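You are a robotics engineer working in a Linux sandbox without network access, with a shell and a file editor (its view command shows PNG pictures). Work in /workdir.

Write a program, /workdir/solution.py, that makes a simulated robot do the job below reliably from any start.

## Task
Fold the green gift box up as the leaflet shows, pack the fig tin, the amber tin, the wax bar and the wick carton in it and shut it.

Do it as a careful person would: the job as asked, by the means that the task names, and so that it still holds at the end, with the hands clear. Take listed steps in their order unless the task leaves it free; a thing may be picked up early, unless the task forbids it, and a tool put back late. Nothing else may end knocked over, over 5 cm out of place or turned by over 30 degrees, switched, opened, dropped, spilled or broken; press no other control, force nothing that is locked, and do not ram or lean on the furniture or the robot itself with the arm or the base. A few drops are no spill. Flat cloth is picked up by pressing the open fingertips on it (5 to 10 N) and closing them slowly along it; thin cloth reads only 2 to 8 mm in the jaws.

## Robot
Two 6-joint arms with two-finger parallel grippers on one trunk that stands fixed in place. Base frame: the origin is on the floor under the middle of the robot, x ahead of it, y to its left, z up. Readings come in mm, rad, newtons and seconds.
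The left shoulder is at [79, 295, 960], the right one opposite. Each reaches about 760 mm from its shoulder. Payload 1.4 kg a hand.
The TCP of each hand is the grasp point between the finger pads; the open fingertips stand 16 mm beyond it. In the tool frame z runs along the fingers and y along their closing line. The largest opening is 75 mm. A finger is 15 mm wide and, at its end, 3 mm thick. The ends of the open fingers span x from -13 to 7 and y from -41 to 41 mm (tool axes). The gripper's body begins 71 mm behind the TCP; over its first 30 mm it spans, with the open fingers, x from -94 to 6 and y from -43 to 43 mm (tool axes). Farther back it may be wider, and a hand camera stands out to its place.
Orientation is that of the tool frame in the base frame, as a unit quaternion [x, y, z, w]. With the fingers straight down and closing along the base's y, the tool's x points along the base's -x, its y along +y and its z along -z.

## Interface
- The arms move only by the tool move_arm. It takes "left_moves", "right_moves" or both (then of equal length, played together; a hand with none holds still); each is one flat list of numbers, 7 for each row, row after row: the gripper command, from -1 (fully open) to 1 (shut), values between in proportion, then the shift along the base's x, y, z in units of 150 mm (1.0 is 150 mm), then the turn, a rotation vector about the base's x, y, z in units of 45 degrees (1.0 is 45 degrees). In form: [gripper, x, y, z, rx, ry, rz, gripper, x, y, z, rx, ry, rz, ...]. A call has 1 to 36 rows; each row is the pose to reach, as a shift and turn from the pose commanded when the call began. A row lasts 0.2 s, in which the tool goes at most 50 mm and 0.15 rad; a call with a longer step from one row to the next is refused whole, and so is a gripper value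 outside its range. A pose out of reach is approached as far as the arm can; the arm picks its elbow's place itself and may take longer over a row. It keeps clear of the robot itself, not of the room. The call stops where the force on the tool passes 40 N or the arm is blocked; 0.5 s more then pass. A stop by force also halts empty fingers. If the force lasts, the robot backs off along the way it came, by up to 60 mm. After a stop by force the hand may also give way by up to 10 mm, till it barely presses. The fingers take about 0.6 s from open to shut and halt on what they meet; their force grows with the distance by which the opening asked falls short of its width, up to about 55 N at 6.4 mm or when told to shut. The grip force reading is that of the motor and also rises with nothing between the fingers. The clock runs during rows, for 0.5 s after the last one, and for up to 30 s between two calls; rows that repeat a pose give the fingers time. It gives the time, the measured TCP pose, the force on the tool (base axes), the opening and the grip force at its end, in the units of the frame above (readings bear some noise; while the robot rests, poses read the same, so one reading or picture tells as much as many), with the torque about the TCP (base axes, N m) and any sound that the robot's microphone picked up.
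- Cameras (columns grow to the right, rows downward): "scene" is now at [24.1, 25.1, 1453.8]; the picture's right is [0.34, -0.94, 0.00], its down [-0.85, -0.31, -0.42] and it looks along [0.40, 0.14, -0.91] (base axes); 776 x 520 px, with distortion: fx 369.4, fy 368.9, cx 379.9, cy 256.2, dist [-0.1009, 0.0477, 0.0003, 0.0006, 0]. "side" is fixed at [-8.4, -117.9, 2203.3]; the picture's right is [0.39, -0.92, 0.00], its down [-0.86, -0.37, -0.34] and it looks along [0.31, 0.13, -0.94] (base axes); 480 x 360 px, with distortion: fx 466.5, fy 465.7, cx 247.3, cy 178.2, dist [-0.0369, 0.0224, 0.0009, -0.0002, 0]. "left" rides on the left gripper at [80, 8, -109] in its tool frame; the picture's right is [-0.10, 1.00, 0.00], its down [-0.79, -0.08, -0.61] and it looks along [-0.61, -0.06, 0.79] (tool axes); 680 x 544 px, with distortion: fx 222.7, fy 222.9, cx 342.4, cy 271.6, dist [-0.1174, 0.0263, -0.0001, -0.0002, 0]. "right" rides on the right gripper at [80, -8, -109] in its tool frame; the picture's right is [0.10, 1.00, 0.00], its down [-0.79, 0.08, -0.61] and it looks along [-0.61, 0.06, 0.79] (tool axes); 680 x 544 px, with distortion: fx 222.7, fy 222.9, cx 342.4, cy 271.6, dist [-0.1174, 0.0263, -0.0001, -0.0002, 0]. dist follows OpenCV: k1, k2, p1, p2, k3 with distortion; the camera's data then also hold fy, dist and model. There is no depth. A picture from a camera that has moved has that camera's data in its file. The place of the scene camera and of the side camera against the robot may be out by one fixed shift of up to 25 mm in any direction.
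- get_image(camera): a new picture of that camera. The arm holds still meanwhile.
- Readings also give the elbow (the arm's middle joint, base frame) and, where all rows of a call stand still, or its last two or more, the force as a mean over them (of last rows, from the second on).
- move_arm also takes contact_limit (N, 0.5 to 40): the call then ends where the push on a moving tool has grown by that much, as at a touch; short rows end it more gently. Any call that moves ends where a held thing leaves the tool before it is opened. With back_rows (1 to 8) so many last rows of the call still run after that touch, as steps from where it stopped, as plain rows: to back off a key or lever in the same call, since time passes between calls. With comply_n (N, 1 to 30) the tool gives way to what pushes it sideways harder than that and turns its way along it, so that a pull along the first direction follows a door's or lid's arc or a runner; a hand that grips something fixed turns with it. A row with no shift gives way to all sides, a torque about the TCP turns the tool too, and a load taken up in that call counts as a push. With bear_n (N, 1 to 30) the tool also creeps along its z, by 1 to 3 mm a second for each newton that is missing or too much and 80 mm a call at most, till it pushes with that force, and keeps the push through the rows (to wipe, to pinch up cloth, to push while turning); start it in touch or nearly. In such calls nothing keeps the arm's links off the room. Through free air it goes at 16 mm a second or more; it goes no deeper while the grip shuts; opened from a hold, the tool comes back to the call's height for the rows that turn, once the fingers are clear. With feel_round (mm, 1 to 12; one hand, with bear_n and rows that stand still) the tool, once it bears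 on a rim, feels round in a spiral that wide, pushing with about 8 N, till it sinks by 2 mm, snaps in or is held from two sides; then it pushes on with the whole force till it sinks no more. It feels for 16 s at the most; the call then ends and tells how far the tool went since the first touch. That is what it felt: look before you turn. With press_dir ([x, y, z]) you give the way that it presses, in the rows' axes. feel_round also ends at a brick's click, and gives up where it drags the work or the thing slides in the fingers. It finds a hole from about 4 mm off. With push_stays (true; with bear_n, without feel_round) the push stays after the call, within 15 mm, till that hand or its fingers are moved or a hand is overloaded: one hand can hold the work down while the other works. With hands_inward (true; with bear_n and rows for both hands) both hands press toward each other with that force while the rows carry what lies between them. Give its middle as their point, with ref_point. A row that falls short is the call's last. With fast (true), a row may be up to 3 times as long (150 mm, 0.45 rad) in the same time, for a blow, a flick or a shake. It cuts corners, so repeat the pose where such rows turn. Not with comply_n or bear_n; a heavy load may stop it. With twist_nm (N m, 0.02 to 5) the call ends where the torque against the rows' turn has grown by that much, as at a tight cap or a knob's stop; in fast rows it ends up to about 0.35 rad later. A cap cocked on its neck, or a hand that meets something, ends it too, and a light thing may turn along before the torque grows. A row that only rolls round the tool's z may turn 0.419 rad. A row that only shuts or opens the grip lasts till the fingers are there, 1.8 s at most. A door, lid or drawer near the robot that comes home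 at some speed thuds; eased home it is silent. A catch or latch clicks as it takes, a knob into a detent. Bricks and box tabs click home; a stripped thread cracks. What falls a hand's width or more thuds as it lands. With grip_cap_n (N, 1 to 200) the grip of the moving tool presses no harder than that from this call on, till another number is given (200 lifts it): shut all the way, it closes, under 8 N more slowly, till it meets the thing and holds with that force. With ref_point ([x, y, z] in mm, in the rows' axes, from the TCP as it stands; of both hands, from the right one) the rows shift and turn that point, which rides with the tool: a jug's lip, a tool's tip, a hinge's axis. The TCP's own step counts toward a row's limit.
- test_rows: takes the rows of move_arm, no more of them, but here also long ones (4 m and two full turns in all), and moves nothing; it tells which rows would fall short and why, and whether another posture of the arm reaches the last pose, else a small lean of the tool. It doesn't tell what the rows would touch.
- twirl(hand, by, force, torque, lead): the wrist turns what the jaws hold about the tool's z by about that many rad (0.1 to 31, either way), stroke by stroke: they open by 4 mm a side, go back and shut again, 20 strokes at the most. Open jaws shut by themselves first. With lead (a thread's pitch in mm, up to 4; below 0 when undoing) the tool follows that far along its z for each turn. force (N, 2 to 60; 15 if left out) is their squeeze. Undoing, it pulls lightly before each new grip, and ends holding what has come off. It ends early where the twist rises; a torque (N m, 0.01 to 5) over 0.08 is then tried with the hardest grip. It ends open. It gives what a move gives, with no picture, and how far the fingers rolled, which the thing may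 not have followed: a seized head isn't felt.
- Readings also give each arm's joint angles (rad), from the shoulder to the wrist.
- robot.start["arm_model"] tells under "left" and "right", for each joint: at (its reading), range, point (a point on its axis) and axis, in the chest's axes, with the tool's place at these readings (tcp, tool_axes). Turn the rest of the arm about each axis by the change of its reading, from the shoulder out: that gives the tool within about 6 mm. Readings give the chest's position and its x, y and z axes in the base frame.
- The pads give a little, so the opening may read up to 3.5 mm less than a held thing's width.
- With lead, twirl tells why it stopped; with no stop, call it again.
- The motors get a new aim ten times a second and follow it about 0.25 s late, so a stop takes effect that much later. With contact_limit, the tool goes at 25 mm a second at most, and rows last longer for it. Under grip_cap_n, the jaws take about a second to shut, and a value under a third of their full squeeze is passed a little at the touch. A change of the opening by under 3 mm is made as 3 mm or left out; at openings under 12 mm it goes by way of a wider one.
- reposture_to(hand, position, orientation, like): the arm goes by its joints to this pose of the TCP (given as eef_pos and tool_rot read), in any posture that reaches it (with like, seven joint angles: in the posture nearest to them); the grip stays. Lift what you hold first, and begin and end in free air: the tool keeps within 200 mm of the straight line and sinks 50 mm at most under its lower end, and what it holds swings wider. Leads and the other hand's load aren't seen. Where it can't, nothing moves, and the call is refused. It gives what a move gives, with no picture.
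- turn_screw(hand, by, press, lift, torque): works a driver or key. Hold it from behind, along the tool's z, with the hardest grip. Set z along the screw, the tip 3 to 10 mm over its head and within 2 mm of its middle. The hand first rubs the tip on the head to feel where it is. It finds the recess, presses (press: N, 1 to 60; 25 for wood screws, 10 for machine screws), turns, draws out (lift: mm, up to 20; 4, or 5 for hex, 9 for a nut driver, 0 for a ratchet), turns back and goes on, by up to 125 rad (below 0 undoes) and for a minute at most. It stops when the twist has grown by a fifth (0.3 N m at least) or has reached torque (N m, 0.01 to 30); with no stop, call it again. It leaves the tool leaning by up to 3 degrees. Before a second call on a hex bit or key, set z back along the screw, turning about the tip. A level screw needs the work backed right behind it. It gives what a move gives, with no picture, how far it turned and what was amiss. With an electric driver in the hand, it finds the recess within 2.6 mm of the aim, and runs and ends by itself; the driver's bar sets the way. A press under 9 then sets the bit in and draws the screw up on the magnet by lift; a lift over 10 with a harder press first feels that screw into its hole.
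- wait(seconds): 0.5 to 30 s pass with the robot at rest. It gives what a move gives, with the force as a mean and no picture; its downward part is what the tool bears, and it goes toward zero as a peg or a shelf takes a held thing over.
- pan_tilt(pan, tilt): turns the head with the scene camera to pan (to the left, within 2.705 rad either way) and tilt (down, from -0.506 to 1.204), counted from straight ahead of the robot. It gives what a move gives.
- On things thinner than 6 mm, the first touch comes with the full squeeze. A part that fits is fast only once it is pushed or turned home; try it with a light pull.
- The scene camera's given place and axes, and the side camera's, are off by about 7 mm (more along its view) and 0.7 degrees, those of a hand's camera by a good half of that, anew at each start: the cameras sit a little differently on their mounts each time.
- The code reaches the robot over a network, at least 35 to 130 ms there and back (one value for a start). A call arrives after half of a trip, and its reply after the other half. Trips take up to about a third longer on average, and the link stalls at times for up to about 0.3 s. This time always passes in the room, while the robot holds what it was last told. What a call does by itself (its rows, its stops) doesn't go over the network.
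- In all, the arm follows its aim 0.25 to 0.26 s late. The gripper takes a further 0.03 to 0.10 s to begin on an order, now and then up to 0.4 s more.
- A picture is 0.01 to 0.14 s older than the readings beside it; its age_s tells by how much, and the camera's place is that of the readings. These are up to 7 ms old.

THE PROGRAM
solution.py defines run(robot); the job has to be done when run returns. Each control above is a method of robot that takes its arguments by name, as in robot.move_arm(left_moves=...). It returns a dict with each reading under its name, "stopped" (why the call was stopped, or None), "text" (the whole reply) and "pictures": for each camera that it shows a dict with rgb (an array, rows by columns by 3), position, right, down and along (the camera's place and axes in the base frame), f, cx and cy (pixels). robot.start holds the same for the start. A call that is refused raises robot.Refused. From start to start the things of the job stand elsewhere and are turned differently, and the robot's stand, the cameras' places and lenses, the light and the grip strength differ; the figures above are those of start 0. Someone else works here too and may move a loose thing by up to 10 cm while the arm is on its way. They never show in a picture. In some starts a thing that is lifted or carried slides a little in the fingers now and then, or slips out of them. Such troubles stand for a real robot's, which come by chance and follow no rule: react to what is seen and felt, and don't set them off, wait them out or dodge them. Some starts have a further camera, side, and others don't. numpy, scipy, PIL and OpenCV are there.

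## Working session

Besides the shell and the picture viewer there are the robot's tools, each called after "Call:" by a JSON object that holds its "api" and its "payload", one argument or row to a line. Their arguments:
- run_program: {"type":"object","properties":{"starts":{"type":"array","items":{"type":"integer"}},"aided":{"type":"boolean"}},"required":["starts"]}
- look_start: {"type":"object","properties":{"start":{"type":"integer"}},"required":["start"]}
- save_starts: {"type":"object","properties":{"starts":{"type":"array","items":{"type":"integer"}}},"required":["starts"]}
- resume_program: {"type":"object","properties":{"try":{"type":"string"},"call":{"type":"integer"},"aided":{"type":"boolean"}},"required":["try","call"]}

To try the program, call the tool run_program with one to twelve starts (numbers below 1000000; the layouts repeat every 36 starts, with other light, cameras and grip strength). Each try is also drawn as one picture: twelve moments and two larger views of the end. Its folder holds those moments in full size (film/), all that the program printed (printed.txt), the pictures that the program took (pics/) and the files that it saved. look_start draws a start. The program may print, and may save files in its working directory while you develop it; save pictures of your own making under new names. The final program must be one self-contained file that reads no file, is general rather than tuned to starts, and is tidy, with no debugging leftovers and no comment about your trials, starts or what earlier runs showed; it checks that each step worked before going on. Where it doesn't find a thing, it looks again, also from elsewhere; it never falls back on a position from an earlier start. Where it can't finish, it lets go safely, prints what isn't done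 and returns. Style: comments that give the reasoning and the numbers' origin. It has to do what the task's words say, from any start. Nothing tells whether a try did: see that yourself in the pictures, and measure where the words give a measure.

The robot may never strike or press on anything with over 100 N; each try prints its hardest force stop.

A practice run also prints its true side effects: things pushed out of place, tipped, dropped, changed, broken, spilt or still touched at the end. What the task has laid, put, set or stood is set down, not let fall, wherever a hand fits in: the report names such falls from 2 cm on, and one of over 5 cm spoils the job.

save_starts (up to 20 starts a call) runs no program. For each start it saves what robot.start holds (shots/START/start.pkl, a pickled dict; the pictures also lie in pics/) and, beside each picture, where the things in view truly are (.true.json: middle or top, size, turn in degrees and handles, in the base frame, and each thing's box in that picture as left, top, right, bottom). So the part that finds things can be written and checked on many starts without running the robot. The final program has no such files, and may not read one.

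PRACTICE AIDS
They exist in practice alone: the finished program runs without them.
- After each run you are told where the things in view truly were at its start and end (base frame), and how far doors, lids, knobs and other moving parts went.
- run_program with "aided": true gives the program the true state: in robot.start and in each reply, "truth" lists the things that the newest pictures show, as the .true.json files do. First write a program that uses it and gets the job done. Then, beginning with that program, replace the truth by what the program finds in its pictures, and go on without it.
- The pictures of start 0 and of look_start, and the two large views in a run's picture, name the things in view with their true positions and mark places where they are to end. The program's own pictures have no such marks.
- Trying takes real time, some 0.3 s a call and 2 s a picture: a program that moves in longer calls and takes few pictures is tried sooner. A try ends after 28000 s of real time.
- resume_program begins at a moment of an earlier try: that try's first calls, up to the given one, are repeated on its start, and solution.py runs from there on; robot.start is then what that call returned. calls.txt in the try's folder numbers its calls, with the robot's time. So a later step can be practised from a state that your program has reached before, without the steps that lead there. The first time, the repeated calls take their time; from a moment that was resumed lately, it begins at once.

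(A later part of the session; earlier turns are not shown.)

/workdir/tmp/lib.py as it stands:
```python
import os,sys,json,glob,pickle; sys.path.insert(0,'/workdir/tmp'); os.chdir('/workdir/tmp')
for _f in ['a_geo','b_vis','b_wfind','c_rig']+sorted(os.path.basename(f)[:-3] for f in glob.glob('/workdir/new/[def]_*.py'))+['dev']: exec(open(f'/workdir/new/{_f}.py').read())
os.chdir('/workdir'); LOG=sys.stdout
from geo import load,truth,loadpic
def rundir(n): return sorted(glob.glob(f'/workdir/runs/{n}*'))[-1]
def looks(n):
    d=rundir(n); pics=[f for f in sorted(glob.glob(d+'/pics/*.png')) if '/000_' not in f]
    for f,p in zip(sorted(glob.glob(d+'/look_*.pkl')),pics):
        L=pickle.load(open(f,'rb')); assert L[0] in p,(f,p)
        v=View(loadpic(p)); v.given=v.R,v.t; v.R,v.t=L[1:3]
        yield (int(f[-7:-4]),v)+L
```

```bash
cd /workdir; cat new/c_rig.py; cat new/dev.py
```

```text
# ---------------------------------------------------------------- the robot

# Measured on the arms: how far each joint trails its command (rad), and its stiffness (N m/rad).
FRICTION = np.array([0.005, 0.012, 0.008, 0.007, 0.006, 0.007])
STIFFNESS = np.array([80, 80, 80, 20, 20, 10.0])

# One Kalman filter holds all that the readings do not tell: each arm's fixed joint errors, a
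# smaller part of them that only holds near the posture of the last look, the scene camera's error
# (mm, rad) and the box's pose (mm, rad).
FIXED = {"left": slice(0, 6), "right": slice(6, 12)}
LOCAL = {"left": slice(12, 18), "right": slice(18, 24)}
SCENE, BOX = slice(24, 30), slice(30, 36)
FIXED_SD = np.radians([1, 1, 1, 2.5, 2.5, 2.5])
LOCAL_SD = np.radians([0.15, 0.15, 0.2, 0.3, 0.3, 0.3])
SCENE_SD = np.repeat([15, np.radians(1)], 3)
VIEW_SD = np.repeat([0.4, np.radians(0.15)], 3)


def slid(shift, turn):
    """The filter's added doubt once the box may have slid by about so many mm and degrees."""
    return np.diag(np.r_[np.zeros(BOX.start), shift, shift, 0, 0, 0, np.radians(turn)] ** 2)


def between(a, b, f):
    """The pose that lies the fraction f of the way from a to b, with whatever numbers follow it."""
    return (a[0] + f * (b[0] - a[0]), turned(f * turn_of(b[1] @ a[1].T)) @ a[1],
            *(u + f * (v - u) for u, v in zip(a[2:], b[2:])))


class Blocked(Exception):
    """A move that ended early, or a look that does not show what it should: the step has to begin anew."""


class Rig:
    """Moves the hands to true poses, given in the box's frame, and keeps track of the box."""

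    def __init__(self, robot):
        self.robot = robot
        self.x = np.zeros(36)
        self.P = np.diag(np.r_[FIXED_SD, FIXED_SD, LOCAL_SD, LOCAL_SD, SCENE_SD, np.zeros(6)] ** 2)
        self.folds, self.play = dict.fromkeys(FOLDS, 0.0), {}
        self.parked, self.adrift, self.barred = set(), set(), {hand: [] for hand in HANDS}
        self.clamped, self.locked, self.goods, self.heard = False, False, {}, ""
        self.table = self.leaflet = self.stand = self.load = None
        self.read(robot.start)
        self.looked_at = dict(self.q)
        self.sent, self.aim, self.slack, self.mount = {}, {}, {}, {}
        for hand in HANDS:
            self.settle(hand, 75)

    def read(self, reply):
        self.reply = reply
        self.heard += str(reply.get("heard", ""))
        self.q = {hand: np.delete(np.array(reply[hand + "_joint angles"]), 2) for hand in HANDS}

    def reading(self, hand):
        return np.array(self.reply[hand + "_eef_pos"]), Rotation.from_quat(self.reply[hand + "_tool_rot"]).as_matrix()

    def opening(self, hand):
        return self.reply[hand + "_grip_width"]

    def force(self, hand):
        return np.array(self.reply.get(hand + "_mean force", self.reply[hand + "_ft_force"])) @ self.box()[0]

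    def settle(self, hand, width):
        """Takes the hand's measured pose as the commanded one, as the robot does after a stop."""
        self.sent[hand] = self.reading(hand)
        self.aim[hand] = (*self.pose(hand), width, np.zeros(6))
        self.slack[hand] = np.zeros(6)
        self.adrift.discard(hand)

    # ---- what is known

    def nearness(self, hand, q):
        return np.exp(-np.sum((q - self.looked_at[hand]) ** 2) / 1.5)

    def error(self, hand, q, x):
        return x[FIXED[hand]] + self.nearness(hand, q) * x[LOCAL[hand]]

    def pose(self, hand, x=None):
        """The true pose of a TCP in the base frame."""
        return forward(hand, self.q[hand] + self.error(hand, self.q[hand], self.x if x is None else x))

    def box(self, x=None):
        b = (self.x if x is None else x)[BOX]
        return turned([b[3], b[4], 0]) @ turned(b[5] * Z), b[:3] + TABLE * Z

    def where(self, hand, point=TIP):
        """A point of the tool in the box's frame."""
        (p, R), (B, origin) = self.pose(hand), self.box()
        return (p + R @ point - origin) @ B

    def attitude(self, hand):
        return self.box()[0].T @ self.aim[hand][1] @ DOWN

    def placed(self):
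        """The box's x, y and yaw."""
        return np.array([*self.x[BOX][:2], np.degrees(self.x[BOX][5])])

    def place(self, pose):
        self.x[BOX][[0, 1, 5]] = *pose[:2], np.radians(pose[2])

    def at_stand(self, shift, turn):
        off = self.placed() - self.stand
        return np.hypot(*off[:2]) < shift and abs(off[2]) < turn

    def rims(self):
        """Points some 12 mm apart on all rims of the card, in the base frame."""
        B, origin = self.box()
        return rim_points(frames(self.folds), RIM_POINT[::3], RIM_PANEL[::3]) @ B.T + origin

    def ceiling(self):
        """A height over the table at which fingertips pass over all of the card."""
        return max(75, self.rims()[:, 2].max() - TABLE + 25)

    def unsure(self, shift, turn):
        self.P = self.P + slid(shift, turn)

    def camera(self, name, view, x=None):
        """The true axes and place of a camera in the base frame."""
        x = self.x if x is None else x
        if name == "scene":
            return turned(x[SCENE][3:]) @ view.given[0], view.given[1] + x[SCENE][:3]
        (p, R), (Rm, tm) = self.pose(name, x), self.mount[name]
        return R @ Rm, p + R @ tm

    def picture(self, name):
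        view = View(self.robot.get_image(camera=name)["pictures"][name])
        view.given = view.R, view.t
        if name in HANDS:
            view.R, view.t = self.mount[name]
            for solid in (RACKS, *((FINGER + self.opening(name) / 2 * Y) * (1, side, 1) for side in (-1, 1))):
                view.cover(solid)
            if self.load and self.load[1] == name:
                view.cover(in_hand(self.load[0], self.load[3], 1.15))
        return view

    def over_table(self, name, view=None):
        """A view with its true pose, counted so that the table top is at its nominal height."""
        view = view or self.picture(name)
        view.R, t = self.camera(name, view)
        view.t = t - self.x[BOX][2] * Z
        return view

    def look(self, name, loose=None, guesses=({},), view=None):
        """Measures the box in a picture, with the folds that have play or are given as loose (by their
        standard deviation). Each guess is a set of angles to start from. Returns the fit."""
        view, loose = view or self.picture(name), {**self.play, **(loose or {})}
        errors = {hand: self.error(hand, self.q[hand], self.x) for hand in HANDS}
        if name in HANDS:
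            keep, part = self.nearness(name, self.q[name]), LOCAL[name]
            self.x[part] *= keep
            self.P[part] *= keep
            self.P[:, part] *= keep
            self.P[part, part] += np.diag((1 - keep ** 2) * LOCAL_SD ** 2)
            self.looked_at[name] = self.q[name]

        def relative(x):
            (R, t), (B, origin) = self.camera(name, view, x), self.box(x)
            return B.T @ R, (t - origin) @ B

        def change(x):
            R, t = relative(x)
            return np.r_[t - t0, turn_of(R @ R0.T)]

        view.R, view.t = R0, t0 = relative(self.x)
        H = np.stack([change(self.x + 1e-4 * e) / 1e-4 for e in np.eye(len(self.x))], 1)

        def search(P, loose, seeds):
            doubt = H @ P @ H.T + np.diag(VIEW_SD ** 2)
            return P, doubt, best_fit(fit_blank(view, doubt, {**self.folds, **guess}, loose, seed) for guess in guesses for seed in seeds)

        found = search(self.P, loose, [0])
        self.last = view, found[2]
        if found[2] is None:
            return None
        # A right fit finds 70 to 100 % of the rims that are in the open, a wrong one mostly under 60 %.
        # Where few are found, the box may have slid, and is searched farther round.
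        if found[2].fits.mean() < 0.75:
            wider = search(self.P + slid(10, 4), {fold: max(sd, 6) for fold, sd in loose.items()}, range(2 + 16 // len(guesses)))
            if wider[2] and wider[2].fits.mean() > max(found[2].fits.mean(), 0.55) + 0.08:
                found = wider
        self.last = view, found[2]
        if found[2].fits.mean() < 0.58:
            raise Blocked("the box is not as expected")
        self.P, doubt, fit = found
        correction, left_over, folds = fit[:3]
        gain = self.P @ H.T @ np.linalg.inv(doubt)
        x0 = self.x
        for _ in range(3):
            self.x = self.x + gain @ (correction - change(self.x) + H @ (self.x - x0)) - (self.x - x0)
        self.P = self.P - gain @ (doubt - left_over) @ gain.T
        self.P = (self.P + self.P.T) / 2
        self.folds = folds
        for hand, (p, R, *rest) in self.aim.items():
            q = inverse(hand, p, R) + self.error(hand, self.q[hand], self.x) - errors[hand]
            self.aim[hand] = (*forward(hand, q), *rest)
        return fit

    # ---- moving

    def at(self, place, attitude, width=None, point=TIP, push=(0, 0, 0)):
        """A waypoint: a point of the tool at a place in the box's frame, pushing there with a force."""
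        B, origin = self.box()
        R, force = B @ attitude @ DOWN, B @ push
        return origin + B @ place - R @ point, R, width, np.r_[force, np.cross(R @ point, force) / 1000]

    def within_reach(self, hand, waypoint):
        """A waypoint in free air, shifted toward the shoulder or away from it if the arm needs that."""
        p, R, *rest = waypoint
        inward = (SHOULDER * (1, -SIDE[hand], 1) - p) * (1, 1, 0)
        for shift in (0, 15, -15, 30, -30, 50, -50, 80, -80, 120, 160):
            place = p + shift * inward / np.linalg.norm(inward)
            q = self.joints(hand, place, R)
            if leeway(q) > 0.03 and room(hand, q) > 0:
                return place, R, *rest
        return waypoint

    def sample(self, ways, step, turn):
        """Cuts the hands' ways into rows that keep in time with each other."""
        rows, last = {hand: [] for hand in ways}, {hand: self.aim[hand] for hand in ways}
        for k in range(max(map(len, ways.values()))):
            legs, n = {}, 1
            for hand, way in ways.items():
                a, (p, R, width, wrench) = last[hand], way[min(k, len(way) - 1)]
                last[hand] = b = p, R, a[2] if width is None else width, wrench
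                r, qa, qb = turn_of(R @ a[1].T), inverse(hand, *a[:2]), inverse(hand, p, R)
                # A wide roll goes the way round that the wrist can take, which may be the longer one.
                roll = 0 if qa is None or qb is None else abs(qb[5] - qa[5])
                legs[hand] = a, b, (qa, qb) if roll > 1.5 else None
                n = max(n, np.linalg.norm(p - a[0]) / step,
                        max(np.linalg.norm(r), roll * (roll > 1.5)) / turn + np.linalg.norm((wrench - a[3])[:3]) / 8)
            for hand, (a, b, q) in legs.items():
                for f in np.linspace(0, 1, int(np.ceil(n - 1e-6)) + 1)[1:]:
                    p, R, *rest = between(a, b, f)
                    rows[hand].append((p, forward(hand, q[0] + f * (q[1] - q[0]))[1] if q else R, *rest))
        return rows

    def joints(self, hand, p, R, width=None, wrench=np.zeros(6)):
        """The joint angles to ask for so that the soft arm gets to a waypoint and pushes as that says;
        None where it is too short."""
        q = inverse(hand, p, R)
        if q is None:
            return None
        if wrench.any():
            _, _, points, axes = chain(hand, q)
            q = q + (np.cross(axes, (p - points) / 1000) @ wrench[:3] + axes @ wrench[3:]) / STIFFNESS
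        return q - self.error(hand, q, self.x)

    def commands(self, hand, rows):
        """The poses and grips to command for rows; each joint is led by what it trails its command by."""
        joints, out = [self.joints(hand, *row) for row in (self.aim[hand], *rows)], []
        if any(q is None for q in joints):
            raise Blocked(f"the {hand} arm is too short")
        for before, q, row in zip(joints, joints[1:], rows):
            self.slack[hand] = np.clip(self.slack[hand] + 3 * (q - before), -FRICTION, FRICTION)
            out.append((*forward(hand, q + self.slack[hand]), 1 - row[2] / 37.5))
        return out

    def move(self, ways, step=35, turn=0.12, rest=1, carrying=False, **options):
        """Leads each hand through its waypoints, by at most step mm and turn rad a row."""
        self.parked -= set(ways)
        aims = {hand: r + r[-1:] * rest for hand, r in self.sample(ways, step, turn).items()}
        commands = {hand: self.commands(hand, r) for hand, r in aims.items()}
        done, count = 0, len(next(iter(aims.values())))
        while done < count:
            rows, last = [], {hand: (*self.sent[hand], commands[hand][done][2]) for hand in aims}
            for k in range(done, count):
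                now = {hand: c[k] for hand, c in commands.items()}
                # The robot takes 50 mm and 0.15 rad a row at the most, and 36 rows a call.
                n = 1 + int(max(max(np.linalg.norm(now[hand][0] - last[hand][0]) / 49,
                                    np.linalg.norm(turn_of(now[hand][1] @ last[hand][1].T)) / 0.147) for hand in aims))
                if len(rows) + n > 36:
                    break
                rows += [(k, {hand: between(last[hand], now[hand], (i + 1) / n) for hand in aims}) for i in range(n)]
                last = now
            self.read(self.robot.move_arm(**options, **{hand + "_moves": [
                float(v) for p, R, grip in (row[hand] for _, row in rows)
                for v in (np.clip(grip, -1, 1), *(p - self.sent[hand][0]) / 150, *turn_of(R @ self.sent[hand][1].T) / (np.pi / 4))]
                for hand in aims}))
            options.pop("grip_cap_n", None)
            stop = self.reply["stopped"]
            short = re.search(r"(left|right) hand out of reach.*?\(row (\d+): ([^;]*); short by ([\d.]+) mm and ([\d.]+)", self.reply["text"])
            if short and not stop:
                self.fall_short(short[1], rows[:int(short[2])], aims, float(short[4]), float(short[5]), "other arm" not in short[3])
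                raise Blocked(f"the {short[1]} hand falls short: {short[3]}")
            row = re.search(r"in row (\d+)", stop or "")
            k = rows[min(int(row[1]), len(rows)) - 1 if row else -1][0]
            for hand in aims:
                self.aim[hand], self.sent[hand] = aims[hand][k], last[hand][:2]
            if not stop:
                done = k + 1
            elif carrying or "left the tool" not in stop:
                for hand in HANDS:
                    self.settle(hand, self.aim[hand][2])
                raise Blocked(stop)
            else:
                # Card that gives way between the fingers is also reported as a thing that has left them.
                # Any stop takes the push off both hands, so the other one gets its command anew.
                for hand in HANDS:
                    aims.setdefault(hand, [self.aim[hand]] * count)
                    commands.setdefault(hand, [(*self.sent[hand], 1 - self.aim[hand][2] / 37.5)] * count)
                    self.sent[hand] = self.reading(hand)
                done = max(k, done + 1) if done < count - 1 else done

    def fall_short(self, hand, rows, aims, mm, rad, for_good):
        """Notes a call that ended with a hand so far short of the last of these rows. Its command is then
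        known only roughly, till it next parks."""
        k, asked = rows[-1]
        before = rows[-2][1][hand] if len(rows) > 1 else self.sent[hand]
        step = max(np.linalg.norm(asked[hand][0] - before[0]), 1), max(np.linalg.norm(turn_of(asked[hand][1] @ before[1].T)), 0.01)
        for name in aims:
            self.aim[name], self.sent[name] = aims[name][k], asked[name][:2]
        self.sent[hand] = (between(self.sent[hand], before, min(1, mm / step[0]))[0], between(self.sent[hand], before, min(1, rad / step[1]))[1])
        self.adrift.add(hand)
        if for_good:
            self.barred[hand].append(self.joints(hand, *self.aim[hand]))

    def drive(self, hand, way, most, **options):
        """Leads a hand through waypoints against a load. Their push is only a first guess: after each
        one it is scaled by what makes up for the soft arm's lag, to so many N at the most. Returns the last lag."""
        scale = lag = 1
        for p, R, width, wrench in way:
            force = np.linalg.norm(wrench[:3])
            scale = min(scale, most / force)
            self.move({hand: [(p, R, width, scale * wrench)]}, **options)
            (at, axes), along = self.pose(hand), wrench[:3] / force
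            lag = (p + R @ TIP - at - axes @ TIP) @ along
            _, _, points, axes = chain(hand, self.q[hand])
            give = ((np.cross(axes, at - points) @ along) ** 2 / STIFFNESS).sum() / 1000
            scale = max(0, scale + 0.8 * lag / give / force)
        return lag

    def jump(self, hand, waypoint):
        """Goes through free air by the joints; this also makes the commanded pose exactly known."""
        p, R = forward(hand, self.joints(hand, *waypoint[:2]))
        self.read(self.robot.reposture_to(hand=hand, position=p.tolist(), orientation=Rotation.from_matrix(R).as_quat().tolist()))
        self.settle(hand, self.aim[hand][2])
        self.sent[hand], self.aim[hand] = (p, R), (*waypoint[:2], *self.aim[hand][2:])
        self.parked.discard(hand)

    def park(self, hand):
        """Takes a hand up and aside, leaning away from the box so that the scene camera sees all of it."""
        if hand not in self.parked:
            rest = np.array([360, SIDE[hand] * 230, TABLE + self.ceiling() + 55]), rx(-20 * SIDE[hand]) @ DOWN
            self.move({hand: [*Hand(self, hand).rise(), (*rest, None, np.zeros(6))]})
            if hand in self.adrift:
                self.jump(hand, rest)
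            self.parked.add(hand)

    def stand_back(self):
        """Takes both arms out of the scene camera's view of the table."""
        for hand in HANDS:
            if self.pose(hand)[0][2] < 940:
                self.park(hand)
            self.jump(hand, (np.array([260, SIDE[hand] * 370, 1000]), DOWN))
            self.parked.add(hand)


import pickle, glob
LOG=open('log.txt','w')
def log(*a): print(*a,file=LOG,flush=True)
np.set_printoptions(linewidth=200,formatter={'float':lambda x:'%.0f'%x})
def f1(v,n=1): return '['+' '.join('%.*f'%(n,x) for x in v)+']'
def short(n): return ''.join(w[0] for w in n.split())
LONG={short(n):n for n in FOLDS}; LONG.update(lf='flap',llw='left wing',rlw='right wing')
def draw(view,folds,sc=1):
    im=cv2.resize(np.clip(view.rgb*min(2.2,150/np.percentile(view.rgb,75)),0,255).astype(np.uint8),None,fx=sc,fy=sc,interpolation=cv2.INTER_CUBIC)
    for n,(Rn,tn) in frames(folds).items():
        poly=PANELS[n][3]; pts=np.vstack([np.linspace(a,b,8) for a,b in zip(poly,np.roll(poly,-1,0))])
        uv=np.clip((view.project(np.c_[pts,0*pts[:,0]]@Rn.T+tn)+.5)*sc-.5,-5000,5000)
        cv2.polylines(im,[(uv*16).astype(np.int32)],True,(255,0,255),1,cv2.LINE_AA,4)
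    return im
class Tap:
    def __init__(s,robot): s.r=robot; s.start=robot.start; s.Refused=robot.Refused; s.truth={}; s.n=0; s.fresh=set(); s.take(robot.start)
    def take(s,r):
        t=r.get('truth') or []
        t=t.get('things',[]) if isinstance(t,dict) else t
        if t: s.fresh={x['name'][15:].replace('lid ','') for x in t}
        for x in t: s.truth[x['name']]=x
    def __getattr__(s,k):
        def f(**kw):
            r=getattr(s.r,k)(**kw); s.n+=1; s.take(r)
            for l in r.get('text','').split('\n'):
                if re.search('click|sound|heard|thud|crack',l): log('    SOUND',s.n,l[:150])
            if r.get('stopped'): log('    STOP',s.n,r['stopped'][11:70])
            return r
        return f
class DevRig(Rig):
    quiet=False; cheat=False
    def restore(s,run,name):
        d=pickle.load(open(sorted(glob.glob(f'/workdir/runs/{run}*/state_{name}.pkl'))[0],'rb')); tr=s.robot.truth
        s.robot.n=d.pop('_n'); s.robot.truth=d.pop('_truth'); s.robot.truth.update(tr); s.__dict__.update(d)
    def save(s,name,say=True):
        d={k:v for k,v in s.__dict__.items() if k not in ('robot','reply','last','q')}; d['_n']=s.robot.n; d['_truth']=s.robot.truth
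        pickle.dump(d,open(f'state_{name}.pkl','wb'))
        if say: log('SAVED',name,'at call',s.robot.n)
    def tfolds(s):
        return {n[15:].replace('lid ','') :t['now'] for n,t in s.robot.truth.items() if n.startswith('green') and 'now' in t}
    def angles(s):
        now={short(n):a for n,a in s.tfolds().items()}; old=s.__dict__.setdefault('told',{}); b=s.robot.truth.get('green gift box')
        out=['%s=%.0f'%(n,a) for n,a in sorted(now.items()) if abs(a-old.get(n,0))>1.4]; old.update({n:a for n,a in now.items() if abs(a-old.get(n,0))>1.4})
        if now.get('fw',0)>80 and now.get('iw',0)>80 and now.get('bw',0)<5:
            a=np.cumsum([now[k] for k in ('fw','wt','iw')]); tip=(-65.5,.75)+sum(l*ruler(x)*(-1,1) for l,x in zip((48.6,5.9,48),a)); out=['TIP',f1(tip),f1([now[k] for k in ('fw','wt','iw')])]
        if b:
            c=np.r_[b['centre'],wrap(b['yaw']+90),b['tilt']]
            if np.abs(c-old.get('box',0)).max()>1.1: out.append('BOX'+str(c)); old['box']=c
        return ' '.join(out)
    def tbox(s):
        b=s.robot.truth.get('green gift box')
        if not b: return ''
        B,o=s.box(); return 'box %s %.0f off %s %.1f%s'%(o[:2],np.degrees(s.x[35]),o+.75*Z-b['centre'],wrap(np.degrees(s.x[35])-b['yaw']-90),' tilt %s'%b['tilt'] if b['tilt'] else '')
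    def look(s,name,loose=None,guesses=({},),view=None):
        p0=s.where(name) if name in HANDS else 0; before=dict(s.folds); fit='RAISED'
        try:
            fit=Rig.look(s,name,loose,guesses,view); return fit
        finally:
            v,f=s.last; tf=s.tfolds()
            pickle.dump((name,s.pic,v.R,v.t,before,s.folds,tf,f and (f.correction,f.folds),s.robot.truth.get('green gift box')),open('look_%03d.pkl'%s.robot.n,'wb'))
            bad=[n for n in FOLDS if n in tf and n in s.robot.fresh and abs(s.folds[n]-tf[n])>5]
            log('   look',s.robot.n,name[0],'NONE' if fit is None else fit if fit=='RAISED' else '','%d/%d'%(f.fits.sum(),len(f.fits)) if f else '',s.where(name)-p0 if name in HANDS else '',s.tbox(),
                ' '.join('%s=%.0f(%.0f)'%(short(n),s.folds[n],tf.get(n,np.nan)) for n in {*(loose or ()),*bad}),'OFF' if bad else '')
    def resid(s,h):
        q=inverse(h,*s.aim[h][:2]); e=q-s.error(h,q,s.x)-s.q[h]
        log('   resid',h[0],1000*e,'slack',f1(s.slack[h]/FRICTION),'q',f1(q))
    def picture(s,name):
        v=Rig.picture(s,name); s.pic=s.robot.n; return v
    def move(s,ways,note='',pt=TIP,**kw):
        B,o=s.box(); rows=s.sample(ways,kw.get('step',30),kw.get('turn',.11))
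        for h in rows:
            m=min(leeway(s.joints(h,*r)) for r in rows[h])
            if m<0.04: log('LIMIT',h,round(m,2))
        try: Rig.move(s,ways,**kw)
        finally:
            r=s.reply
            extra=[l[:170].replace('hand out of reach, approached as far as the arm can','SHORT') for l in r['text'].split('\n') if not l.startswith(('t:','left_','right_','chest','head','left joints','right joints'))]
            for h in rows:
                p,R=rows[h][-1][:2]
                if extra or note or not s.quiet: log(' .',s.robot.n,note,h[0],(p+R@pt-o)@B,'is',s.where(h,pt),'F',s.force(h),'w%.1f g%.0f'%(s.opening(h),r[h+'_grip_force']),extra or '',s.angles())
def start(robot,state=None):
    r=DevRig(Tap(robot))
    if state: r.restore(*state)
    return r

import time,traceback
_attempt,_sight=attempt,sight
def attempt(rig,what,step,check,tries=4):
    done=rig.__dict__.setdefault('done',set())
    if what in done and 'aside' not in what: return
    def st(c):
        log('TRY',what,c,'call',rig.robot.n); rig.save('%d'%rig.robot.n,False)
        try: step(c)
        except Blocked as e: log('BLOCKED',e); raise
    def ch():
        ok=check(); log('  =>',what,ok,'|',' '.join('%s=%.0f'%(short(n),a) for n,a in rig.tfolds().items() if abs(a)>3)); return ok
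    _attempt(rig,what,st,ch,tries); done.add(what)
def sight(rig,name,view,least=0.8):
    pose,q=locate_good(view,name,lambda place: inside_table(rig,place)>0); t=rig.robot.truth.get(name); b=rig.robot.truth.get('green gift box')
    ok=_sight(rig,name,view,least)
    log('   sight',rig.robot.n,name,'%.2f'%q,pose if pose is not None else '',*(('off',pose[:2]-t['centre'][:2]-(rig.box()[1]-b['centre'])[:2],'z',t['centre'][2],'tilt',t['tilt']) if t and pose is not None else ()))
    return ok
def devrun(robot,state=None,last=None,quiet=False):
    r=start(robot,state); r.quiet=quiet; names=[f.__name__[6:] for f in STAGES]; t0=time.time()
    try:
        for f in STAGES[0 if not state else names.index(state[1])+1 if state[1] in names else r.stage:names.index(last)+1 if last else None]:
            r.stage=STAGES.index(f); f(r); r.save(f.__name__[6:])
            if f is stage_survey: log('PLAN',r.table,r.leaflet,r.first,*('%s%.1f'%(p,m) for p,m in zip(r.stands.values(),r.margins.values())))
        let_go(r); log('END OK')
    except Exception as e:
        log('END',type(e).__name__,e); log(traceback.format_exc()[-900:] if not isinstance(e,Unfinished) else '')
    r.picture('scene'); b=r.robot.truth.get('green gift box')
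    if b: log('FINAL',' '.join('%s=%.0f'%(short(n),a) for n,a in r.tfolds().items()),*[(np.array(t['centre'])-b['centre'])@rz(b['yaw']+90) for t in map(r.robot.truth.get,GOODS) if t],'calls',r.robot.n,'%.0fs'%(time.time()-t0))
```

```bash
cd /workdir; ./T 114_start15 "TRY pack the wick" "END" 90 150; ls runs/114_start15*; cat tmp/v.py tmp/w.py
```

```text
412  r [91 -8 158] is [90 -10 155] F [1 0 2]  
413  r [169 -8 120] is [170 -11 116] F [-1 -0 1]  
414  r [71 -10 150] is [70 -14 146] F [2 -3 0]  
415  l [-63 0 22] is [-37 2 62] F [-0 -2 23] w23.6 g0  
416  l [-106 0 80] is [-105 -1 78] F [1 3 -1] w24.0 g0  f=92 l=85 BOX[340 61 741 -86 0]
417  l [-100 0 62] is [-99 -1 60] F [1 -4 3]  
   look 418 l  191/205 [6 5 1] box [319 63] -86 off [-21 2 1] -0.3 lw=100(95) bw=81(87) l=91(85) f=74(92) OFF
419  l [-68 -0 36] is [-67 -1 34] F [-1 0 1]  
420  r [82 -6 87] is [80 -8 84] F [-1 -0 2] w66.0 g0  
421  r [62 -6 80] is [62 -10 77] F [2 -2 1] w66.0 g0  
422  r [48 -6 69] is [49 -10 64] F [2 -3 2] w66.0 g0  
423  r [41 -6 60] is [43 -11 55] F [3 -3 2] w66.0 g0  wt=88
424  l [-80 0 119] is [-79 -0 117] F [-2 3 -1]  
   look 425 l  207/240 [-1 0 -1] box [319 63] -86 off [-21 2 1] -0.3 lw=100(95) bw=88(87) l=65(84) f=74(92) OFF
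426  l [-73 0 90] is [-71 -1 89] F [-1 0 2]  
426  r [42 -6 60] is [45 -8 53] F [0 -1 2] w66.0 g0  
427  l [-67 -0 82] is [-65 -2 81] F [-1 -1 2]  
427  r [42 -6 60] is [42 -9 54] F [1 0 1] w66.0 g0  
428  l [-59 0 76] is [-55 -2 76] F [-1 -0 2]  
428  r [42 -6 60] is [41 -8 55] F [2 -2 1] w66.0 g0  
429  l [-48 -0 73] is [-42 -1 74] F [-1 1 1]  BOX[340 64 741 -87 0]
429  r [42 -6 60] is [39 -9 56] F [2 0 -0] w66.0 g0  
430  l [-50 -0 67] is [-44 -2 69] F [1 -1 3]  
430  r [40 -6 58] is [40 -12 51] F [3 -2 1] w66.0 g0  
431  l [-51 -0 61] is [-45 -3 64] F [1 -1 3]  l=87
431  r [38 -6 56] is [38 -12 50] F [2 -3 1] w66.0 g0  
432  l [-52 -0 59] is [-44 -2 64] F [1 0 3]  
432  r [37 -6 53] is [36 -12 48] F [3 -3 1] w66.0 g0  
433  l [-53 0 59] is [-45 -2 64] F [1 -1 3]  
433  r [36 -6 51] is [34 -11 47] F [3 -3 1] w66.0 g0  
434  l [-99 0 90] is [-99 0 89] F [1 -1 -2]  
434  r [36 -6 51] is [36 -10 46] F [-1 1 3] w66.0 g0  
435  r [35 -6 48] is [33 -11 48] F [4 -2 5] w65.8 g0  bw=90 f=95 l=84
436  r [34 -6 44] is [34 -11 51] F [6 -3 8] w65.8 g0  
437  r [34 -6 44] is [34 -12 50] F [6 -2 13] w65.6 g0  
438  r [44 -6 69] is [44 -8 66] F [-2 2 -1] w66.0 g0  bw=87 f=91 l=87
439  r [289 21 115] is [291 18 112] F [-1 -3 0] w66.0 g0  
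440  l [-159 50 115] is [-157 49 113] F [-1 -3 -1]  
   look 441 s  307/326  box [321 65] -86 off [-19 1 1] 0.9 lw=90(95) rw=90(94) bw=85(87) l=89(87) f=90(91) 
  => shut the lid False | lfe=90 ls=89 fw=89 lbe=89 wt=87 iw=92 bw=87 lw=95 rfe=90 rs=90 l=87 rbe=90 f=91 rw=94
TRY shut the lid 2 call 441
442  l [-62 -0 80] is [-61 -1 78] F [-2 -3 -1] w36.0 g0  
   look 443 l  221/254 [2 0 -0] box [321 67] -86 off [-19 3 1] 0.8  
444  l [-62 0 22] is [-57 0 57] F [-3 -0 25] w35.6 g0  
445  l [-62 0 22] is [-48 1 59] F [-2 -1 25]  BOX[341 61 741 -87 0]
446  l [-63 0 22] is [-54 1 60] F [-5 -2 24]  
   look 447 s  261/265  box [322 63] -86 off [-19 2 1] 0.6  
448  r [305 -0 130] is [306 -3 127] F [0 2 -1]  
   look 449 r  278/295 [1 -0 -0] box [322 63] -86 off [-19 2 1] 0.7  
450  r [89 -8 159] is [89 -10 157] F [1 0 2]  
451  r [169 -8 120] is [170 -13 115] F [-0 1 -0]  
452  r [71 -10 150] is [70 -13 146] F [2 -3 0]  
453  l [-63 -0 22] is [-44 2 61] F [1 0 23] w23.6 g0  l=85
454  l [-106 -0 80] is [-105 -1 79] F [2 2 -0] w24.0 g0  
455  l [-100 -0 62] is [-99 -2 59] F [1 -2 2]  
   look 456 l  191/206 [2 1 1] box [320 65] -86 off [-21 3 1] 0.1 bw=81(87) l=90(84) OFF
457  l [-67 0 36] is [-67 -1 35] F [-1 1 1]  
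458  r [82 -6 87] is [81 -8 85] F [-1 0 2] w66.0 g0  
459  r [62 -6 80] is [62 -10 77] F [2 -2 1] w66.0 g0  
460  r [48 -6 69] is [49 -10 64] F [2 -2 1] w66.0 g0  
461  r [41 -6 60] is [44 -10 55] F [3 -3 2] w66.0 g0  l=84
462  l [-80 0 119] is [-80 0 117] F [-2 3 -2]  
   look 463 l  203/235 [-0 0 -0] box [320 65] -86 off [-21 3 1] 0.0 bw=88(87) l=65(84) f=90(92) OFF
464  l [-73 -0 90] is [-72 -1 89] F [-1 -0 2]  
464  r [42 -6 60] is [45 -9 53] F [-1 0 1] w66.0 g0  
465  l [-67 0 82] is [-64 -2 81] F [-1 -0 2]  
465  r [42 -6 60] is [43 -11 54] F [2 -2 1] w66.0 g0  
466  l [-59 0 76] is [-54 -2 75] F [-1 -0 1]  BOX[341 63 741 -86 0]
466  r [42 -6 60] is [42 -10 54] F [3 -3 0] w66.0 g1  
467  l [-48 -0 73] is [-42 -2 74] F [-1 -0 1]  BOX[341 65 741 -87 0]
467  r [42 -6 60] is [40 -10 56] F [2 -0 -0] w66.0 g0  
468  l [-50 -0 67] is [-44 -1 70] F [-0 -0 3]  
468  r [40 -6 58] is [39 -11 53] F [2 -3 1] w66.0 g0  
469  l [-51 0 61] is [-44 -1 65] F [1 -0 3]  l=87
469  r [38 -6 56] is [38 -12 49] F [2 -3 1] w66.0 g0  
470  l [-52 0 59] is [-45 -1 64] F [1 -0 3]  
470  r [37 -6 53] is [36 -12 47] F [3 -3 0] w66.0 g0  
471  l [-53 0 59] is [-45 -2 64] F [1 -1 2]  
471  r [36 -6 51] is [34 -11 46] F [4 -3 1] w66.0 g0  
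472  l [-100 -0 90] is [-99 0 88] F [1 -1 -1]  
472  r [36 -6 51] is [37 -10 45] F [-1 -0 2] w66.0 g1  
473  r [35 -6 48] is [33 -11 49] F [5 -3 5] w66.0 g0  bw=90 f=95 l=84
474  r [34 -6 44] is [34 -11 51] F [7 -3 9] w66.0 g0  
475  r [34 -6 44] is [34 -12 51] F [6 -3 13] w66.0 g0  
476  r [44 -6 69] is [46 -9 65] F [-2 2 -2] w66.0 g0  bw=87 f=91 l=87
477  r [291 18 115] is [293 14 112] F [-0 -4 1] w66.0 g0  
478  l [-157 49 115] is [-155 49 114] F [-1 -5 -0]  
   look 479 s  309/325  box [322 67] -86 off [-19 2 1] 1.0 lw=90(95) rw=90(94) bw=85(87) l=88(87) f=90(91) 
  => shut the lid False | lfe=90 ls=89 fw=89 lbe=89 wt=87 iw=92 bw=87 lw=95 rfe=90 rs=90 l=87 rbe=90 f=91 rw=94
END Unfinished could not shut the lid
calls.txt
film
film.png
log.txt
look_004.pkl
look_006.pkl
look_008.pkl
look_010.pkl
look_012.pkl
look_015.pkl
look_017.pkl
look_019.pkl
look_021.pkl
look_036.pkl
look_045.pkl
look_058.pkl
look_072.pkl
look_077.pkl
look_081.pkl
look_090.pkl
look_103.pkl
look_111.pkl
look_119.pkl
look_127.pkl
look_135.pkl
look_149.pkl
look_154.pkl
look_157.pkl
look_163.pkl
look_167.pkl
look_211.pkl
look_222.pkl
look_224.pkl
look_228.pkl
look_230.pkl
look_238.pkl
look_240.pkl
look_242.pkl
look_248.pkl
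look_250.pkl
look_252.pkl
look_254.pkl
look_260.pkl
look_262.pkl
look_264.pkl
look_266.pkl
look_272.pkl
look_274.pkl
look_276.pkl
look_281.pkl
look_292.pkl
look_294.pkl
look_305.pkl
look_312.pkl
look_324.pkl
look_342.pkl
look_350.pkl
look_362.pkl
look_369.pkl
look_371.pkl
look_375.pkl
look_382.pkl
look_389.pkl
look_405.pkl
look_407.pkl
look_411.pkl
look_418.pkl
look_425.pkl
look_441.pkl
look_443.pkl
look_447.pkl
look_449.pkl
look_456.pkl
look_463.pkl
look_479.pkl
pics
printed.txt
solution.py
state_103.pkl
state_111.pkl
state_119.pkl
state_127.pkl
state_135.pkl
state_146.pkl
state_155.pkl
state_22.pkl
state_222.pkl
state_238.pkl
state_250.pkl
state_262.pkl
state_274.pkl
state_292.pkl
state_305.pkl
state_317.pkl
state_329.pkl
state_33.pkl
state_343.pkl
state_355.pkl
state_369.pkl
state_405.pkl
state_441.pkl
state_58.pkl
state_69.pkl
state_back.pkl
state_bend.pkl
state_ears.pkl
state_front.pkl
state_pack.pkl
state_sides.pkl
state_survey.pkl
state_turn.pkl
state_wings.pkl
# v.py run n... : draws looks (prior=cyan not shown; fit=magenta)
exec(open('/workdir/tmp/lib.py').read())
ims=[]; d=rundir(sys.argv[1]); pics=[f for f in sorted(glob.glob(d+'/pics/*.png')) if '/000_' not in f]
def look(n):
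    L=pickle.load(open(d+'/look_%03d.pkl'%n,'rb')); calls=[l for l in open(d+'/calls.txt') if 'get_image' in l]
    k=[int(l.split()[0].rstrip(':')) for l in calls]; k=k[len(k)-len(pics):]; v=View(loadpic(pics[k.index(L[1])])); v.given=v.R,v.t; v.R,v.t=L[2:4]; return v,L
if __name__=='__main__':
  for n in map(int,sys.argv[2:]):
    v,L=look(n)
    if L[7]: v.R,v.t=turned(L[7][0][3:])@v.R,v.t+L[7][0][:3]
    im=draw(v,L[7][1] if L[7] else L[5]); ims.append(cv2.resize(im[::-1,::-1] if L[0]!='scene' else im[:,48:728],(680,544)))
  cv2.imwrite('tmp/a.png',np.hstack(ims)[...,::-1])
# w.py run n run n ... : draws the rim points of looks: green fits, red misses
exec(open('/workdir/tmp/lib.py').read())
def look(run,n):
    d=rundir(run); pics=[f for f in sorted(glob.glob(d+'/pics/*.png')) if '/000_' not in f]
    L=pickle.load(open(d+'/look_%03d.pkl'%n,'rb')); calls=[l for l in open(d+'/calls.txt') if 'get_image' in l]
    k=[int(l.split()[0].rstrip(':')) for l in calls]; k=k[len(k)-len(pics):]; v=View(loadpic(pics[k.index(L[1])])); v.given=v.R,v.t; v.R,v.t=L[2:4]
    if L[7]: v.R,v.t=turned(L[7][0][3:])@v.R,v.t+L[7][0][:3]
    return v,L
if __name__=='__main__':
  ims=[]
  for run,n in zip(sys.argv[1::2],map(int,sys.argv[2::2])):
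    v,L=look(run,n); folds=L[7][1] if L[7] else L[5]
    k,flat,normal,line=visible_rims(v,folds); px=v.project(rim_points(frames(folds),flat,RIM_PANEL[k]))
    found,off=find_rims(v,px,normal,line,np.full(len(k),2.6)); ok=found&(abs(off)<1.2)
    im=np.clip(v.rgb*min(2.5,170/v.light),0,255).astype(np.uint8).copy()
    for p,o in zip(px,ok): cv2.circle(im,tuple(int(x) for x in p),1,(0,255,255) if o else (255,0,0),-1)
    ims.append(cv2.resize(im[::-1,::-1] if L[0]!='scene' else im[:,48:728],(680,544)))
  cv2.imwrite('tmp/a.png',np.hstack(ims)[...,::-1])
```

```bash
cd /workdir; cat new/e_plan.py; sed -n 1,140p new/a_geo.py
```

```text
# ---------------------------------------------------------------- planning

def inside_table(rig, points):
    """How far points lie inside the table's edges."""
    return np.minimum(points[..., :2] - rig.table, rig.table + TABLE_SIZE - points[..., :2]).min(-1)


def off_leaflet(rig, points):
    """How far points stay off the leaflet and the space behind it."""
    x, y, z = ((points - (*rig.leaflet[:2], TABLE)) @ rz(rig.leaflet[2])).T
    c, s = SHEET[1, 2], SHEET[1, 0]
    return np.max([z * s - x * c, -y, y - SHEET_SIZE[0], z - SHEET_SIZE[1] * c], 0).min()


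def margin(rig, hand, p, R, *rest):
    """How safe a waypoint is: 1 with ample reach and room, 0 at a limit. Walls and furniture stand some
    100 mm beyond the table's ends and right behind it."""
    q = rig.joints(hand, p, R, *rest)
    if q is None or any(np.abs(q - barred).max() < 0.15 for barred in rig.barred[hand]):
        return -60
    points = np.vstack([p + HULL @ R.T, p])
    x, y, z = (points - (*rig.table, TABLE)).T
    return min(leeway(q) / 0.15, room(hand, q) / 10, z[:-1].min() / 10, off_leaflet(rig, points) / 25,
               (TABLE_SIZE[0] - x.max()) / 20, (y.min() + 100) / 20, (TABLE_SIZE[1] + 100 - y.max()) / 20)


class Rehearsal(Rig):
    """Goes through moves without the robot, and notes what they ask of the hands and where the card is."""

    def __init__(self, pose, folds, moves, *how):
        self.x, self.P, self.stand = np.zeros(36), np.zeros((36, 36)), np.array(pose, float)
        self.folds, self.play, self.parked = {**dict.fromkeys(FOLDS, 0), **folds}, {}, set(HANDS)
        self.aim, self.clamped, self.heard = {}, False, ""
        self.moments, self.card, self.pressed = [], [], [self.stand * (1, 1, 0)]
        self.place(pose)
        self.card.append(self.rims())
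        moves(self, *how)

    def pose(self, hand, x=None):
        return self.aim[hand][:2]

    def look(self, name, loose=None, guesses=()):
        self.card.append(self.rims())
        for guess in guesses[:1] * (len(guesses) == 2):
            self.folds.update(guess)

    def within_reach(self, hand, waypoint):
        return waypoint

    def park(self, hand):
        self.parked.add(hand)

    def move(self, ways, **_):
        self.parked -= set(ways)
        for hand, way in ways.items():
            for waypoint in way:
                self.aim[hand] = p, R, _, wrench = waypoint
                self.pressed += [p + R @ TIP] * int(wrench[2] < -5.5)
                self.moments.append([(name, *self.aim[name]) for name in (hand, OTHER[hand]) if name not in self.parked])

    def drive(self, hand, way, most, **_):
        self.move({hand: way})
        return 0

    def opening(self, hand):
        return 0

    def unsure(self, *_):
        pass

    def shift(self, pose):
        """The turn and shift that take the rehearsal to another pose of the box."""
        B = rz(pose[2] - self.stand[2])
        return B, (*pose[:2], 0) - B @ (*self.stand[:2], 0)

    def margin(self, rig, pose, least=-np.inf):
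        """The least margin of all moments, up to 1; the count ends once it is below least."""
        B, t = self.shift(pose)
        worst = min(1, off_leaflet(rig, np.vstack(self.card) @ B.T + t) / 20, inside_table(rig, self.pressed @ B.T + t).min() / 8)
        for moment in self.moments:
            ways = [(hand, B @ p + t, B @ R, width, np.r_[B @ wrench[:3], B @ wrench[3:]]) for hand, p, R, width, wrench in moment]
            worst = min(worst, margin(rig, *ways[0]))
            if len(ways) == 2 and worst > -9:
                worst = min(worst, (cdist(*(bones(way[0], rig.joints(*way)) for way in ways)).min() - APART) / 20)
            if worst < least:
                break
        return worst

    def footprint(self, pose):
        """Points of the table that the card covers or that the hands pass lower over than a tin is high."""
        points = np.vstack([*self.card, *(np.vstack([p + HULL @ R.T, p + R @ TIP]) for (_, p, R, *_), *_ in self.moments)])
        B, t = self.shift(pose)
        return (points[points[:, 2] < TABLE + 34] @ B.T + t)[:, :2]


APART = 105


def choose_stand(rig, rehearsals, wish, toll=0.0):
    """The pose of the box at which rehearsed moves have the best margin, less a price for its distance
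    from a wish and a toll for leaving that at all."""
    poses = np.array(list(product(range(300, 471, 10), range(-140, 141, 20), wish[2] + np.arange(-24, 25, 6))))
    prices = np.linalg.norm((poses - wish) / (300, 300, 40), axis=1) + toll * (poses != wish).any(1)
    best = -np.inf, wish
    for price, pose in zip(np.sort(prices), poses[prices.argsort()]):
        worst = 1
        for rehearsal in rehearsals:
            if worst - price > best[0]:
                worst = min(worst, rehearsal.margin(rig, pose, best[0] + price))
        best = max(best, (worst - price, pose), key=lambda option: option[0])
    return best[1]


def swept(folds, start, end):
    """Points of the table that the card covers on its way from one pose to another."""
    points = rim_points(frames(folds), RIM_POINT[::5], RIM_PANEL[::5])
    points = np.vstack([points[points[:, 2] < 34], (0, 0, 0), (175, 0, 0) if not folds.get("back wall") else (0, 0, 0)])
    return np.vstack([(points @ rz(yaw).T)[:, :2] + (x, y) for x, y, yaw in np.linspace(start, end, 16)])


import re
from collections import namedtuple
from contextlib import suppress
from copy import copy
from itertools import product

import cv2
import numpy as np
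from scipy.optimize import least_squares
from scipy.spatial import cKDTree
from scipy.spatial.distance import cdist
from scipy.spatial.transform import Rotation

# Lengths are in mm, forces in N, the folds' and the tool's angles in degrees, joints in rad.
HANDS = ("left", "right")
OTHER = {"left": "right", "right": "left"}
SIDE = {"left": 1, "right": -1}
X, Y, Z = np.eye(3)
TABLE = 740.0                    # height of the table top
DOWN = np.diag([-1.0, 1, -1])    # tool axes with the fingers straight down, closing along y
TIP = (1.5, 0, 16)               # middle of the fingers' ends in the tool frame
EYE = (80, 0, -109)              # about where a hand's camera is


class Unfinished(Exception):
    """A step that cannot be got done."""


def turned(vector):
    """Matrix of a rotation vector (rad)."""
    return cv2.Rodrigues(np.array(vector, float))[0]


def turn_of(matrix):
    """Rotation vector (rad) of a matrix."""
    return Rotation.from_matrix(matrix).as_rotvec()


def rx(degrees):
    return turned(np.radians(degrees) * X)


def ry(degrees):
    return turned(np.radians(degrees) * Y)


def rz(degrees):
    return turned(np.radians(degrees) * Z)


def heading(degrees):
    return rz(degrees)[:, 0]


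def wrap(degrees, period=360):
    return (degrees + period / 2) % period - period / 2


def lean(azimuth, tilt, yaw=0):
    """Attitude of a hand that is turned by yaw and whose fingers point tilt off plumb toward azimuth."""
    return turned(np.radians(tilt) * heading(azimuth - 90)) @ rz(yaw)


def ruler(degrees):
    """Cosine and sine of an angle."""
    return heading(degrees)[:2]


# ---------------------------------------------------------------- arms

# Link lengths and joint ranges are those of robot.start["arm_model"]; the left arm mirrors the right.
SHOULDER = np.array([60, -300, 960.0])
WRIST_TO_TCP = np.array([44, 0, 166.3])
UPPER_ARM, FOREARM = 264.0, np.array([245, 0, 60.0])
TOOL_AT_ZERO = np.array([[0, 0, 1], [0, 1, 0], [-1, 0, 0.0]])
MIRROR = np.diag([1.0, -1, 1])
JOINT_LOW = np.array([-2.583, -1.536, 0.035, -1.536, 0.035, -2.059])
JOINT_HIGH = np.array([3.019, 2.059, 3.054, 1.536, 3.107, 2.059])
STRETCHED = 0.54                 # the elbow's angle 6 mm short of the arm's full length


def chain(hand, q):
    """TCP, tool axes, a point on each joint's axis and these axes."""
    A = turned(q[0] * Z)
    pitch = q[1] + q[2] - np.pi / 2
    shoulder = SHOULDER + 20 * A[:, 0]
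    elbow = shoulder + A @ turned(q[1] * Y)[:, 2] * UPPER_ARM
    wrist = elbow + A @ turned(pitch * Y) @ FOREARM
    B = A @ turned((pitch + q[3]) * Y)
    knuckle = wrist + 74 * B[:, 0]
    R = B @ turned((np.pi / 2 - q[4]) * Z) @ turned(q[5] * X) @ TOOL_AT_ZERO
    p = knuckle + R @ WRIST_TO_TCP
    points = np.array([SHOULDER, shoulder, elbow, wrist, knuckle, knuckle])
    axes = np.array([Z, A[:, 1], A[:, 1], A[:, 1], -B[:, 2], R[:, 2]])
    if hand == "left":
        return MIRROR @ p, MIRROR @ R @ MIRROR, points @ MIRROR, -axes @ MIRROR
    return p, R, points, axes


def forward(hand, q):
    return chain(hand, q)[:2]


def inverse(hand, p, R):
    """Joint angles for a pose of the TCP, or None where the arm is too short."""
    if hand == "left":
        p, R = MIRROR @ p, MIRROR @ R @ MIRROR
    w = p - R @ WRIST_TO_TCP - SHOULDER
    q1 = np.arctan2(w[1], w[0])
    A = turned(q1 * Z)
    z = A.T @ R[:, 2]
    q5 = np.pi / 2 - np.arcsin(np.clip(z[1], -1, 1))
    pitch = np.arctan2(-z[2], z[0])
    pitch += 2 * np.pi * (pitch < -np.pi / 2)
    M = (A @ turned(pitch * Y) @ turned((np.pi / 2 - q5) * Z)).T @ R @ TOOL_AT_ZERO.T
    out, up = np.hypot(w[0], w[1]) - 20 - 74 * np.cos(pitch), w[2] + 74 * np.sin(pitch)
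    span, fore = np.hypot(out, up), np.linalg.norm(FOREARM)
    c = (UPPER_ARM ** 2 + fore ** 2 - span ** 2) / (2 * UPPER_ARM * fore)
    if abs(c) > 1:
        return None
    q2 = np.arctan2(out, up) - np.arccos((UPPER_ARM ** 2 + span ** 2 - fore ** 2) / (2 * UPPER_ARM * span))
    q3 = np.pi - np.arccos(c) + np.arctan2(FOREARM[2], FOREARM[0])
    return np.array([q1, q2, q3, pitch - (q2 + q3 - np.pi / 2), q5, np.arctan2(M[2, 1], M[1, 1])])


# Corners of the gripper's racks and body, of its camera and of the wrist, in the tool frame.
HULL = np.array([(x, y, z) for xs, half, zs in (((-80, 6), 50, (-55, -71)), ((-94, 6), 43, (-71, -101)),
                                                ((65, 95), 22, (-95, -125)), ((-74, -14), 30, (-166, -200)))
                 for x in np.linspace(*xs, 3) for y in (-half, 0, half) for z in zs], float)
# Corners of a finger, counted from its pad, and of the racks that the fingers run on.
FINGER = np.array([(x, y, z) for z, xs, thick in ((17, (-4, 7), 4), (-13, (-26, 7), 10), (-55, (-55, 7), 28)) for x in xs for y in (-1, thick)], float)
RACKS = HULL[:18]


def room(hand, q):
    """How far (mm) the hand stays off what the robot keeps clear of by itself, as test_rows shows it:
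    the plate that the arms stand on, the shoulders, and (but for the camera) the trunk."""
    p, R = forward(hand, q)
    x, y, z = (p + HULL @ R.T).T
    return min(np.maximum(x - 176, z - 878).min(),
```

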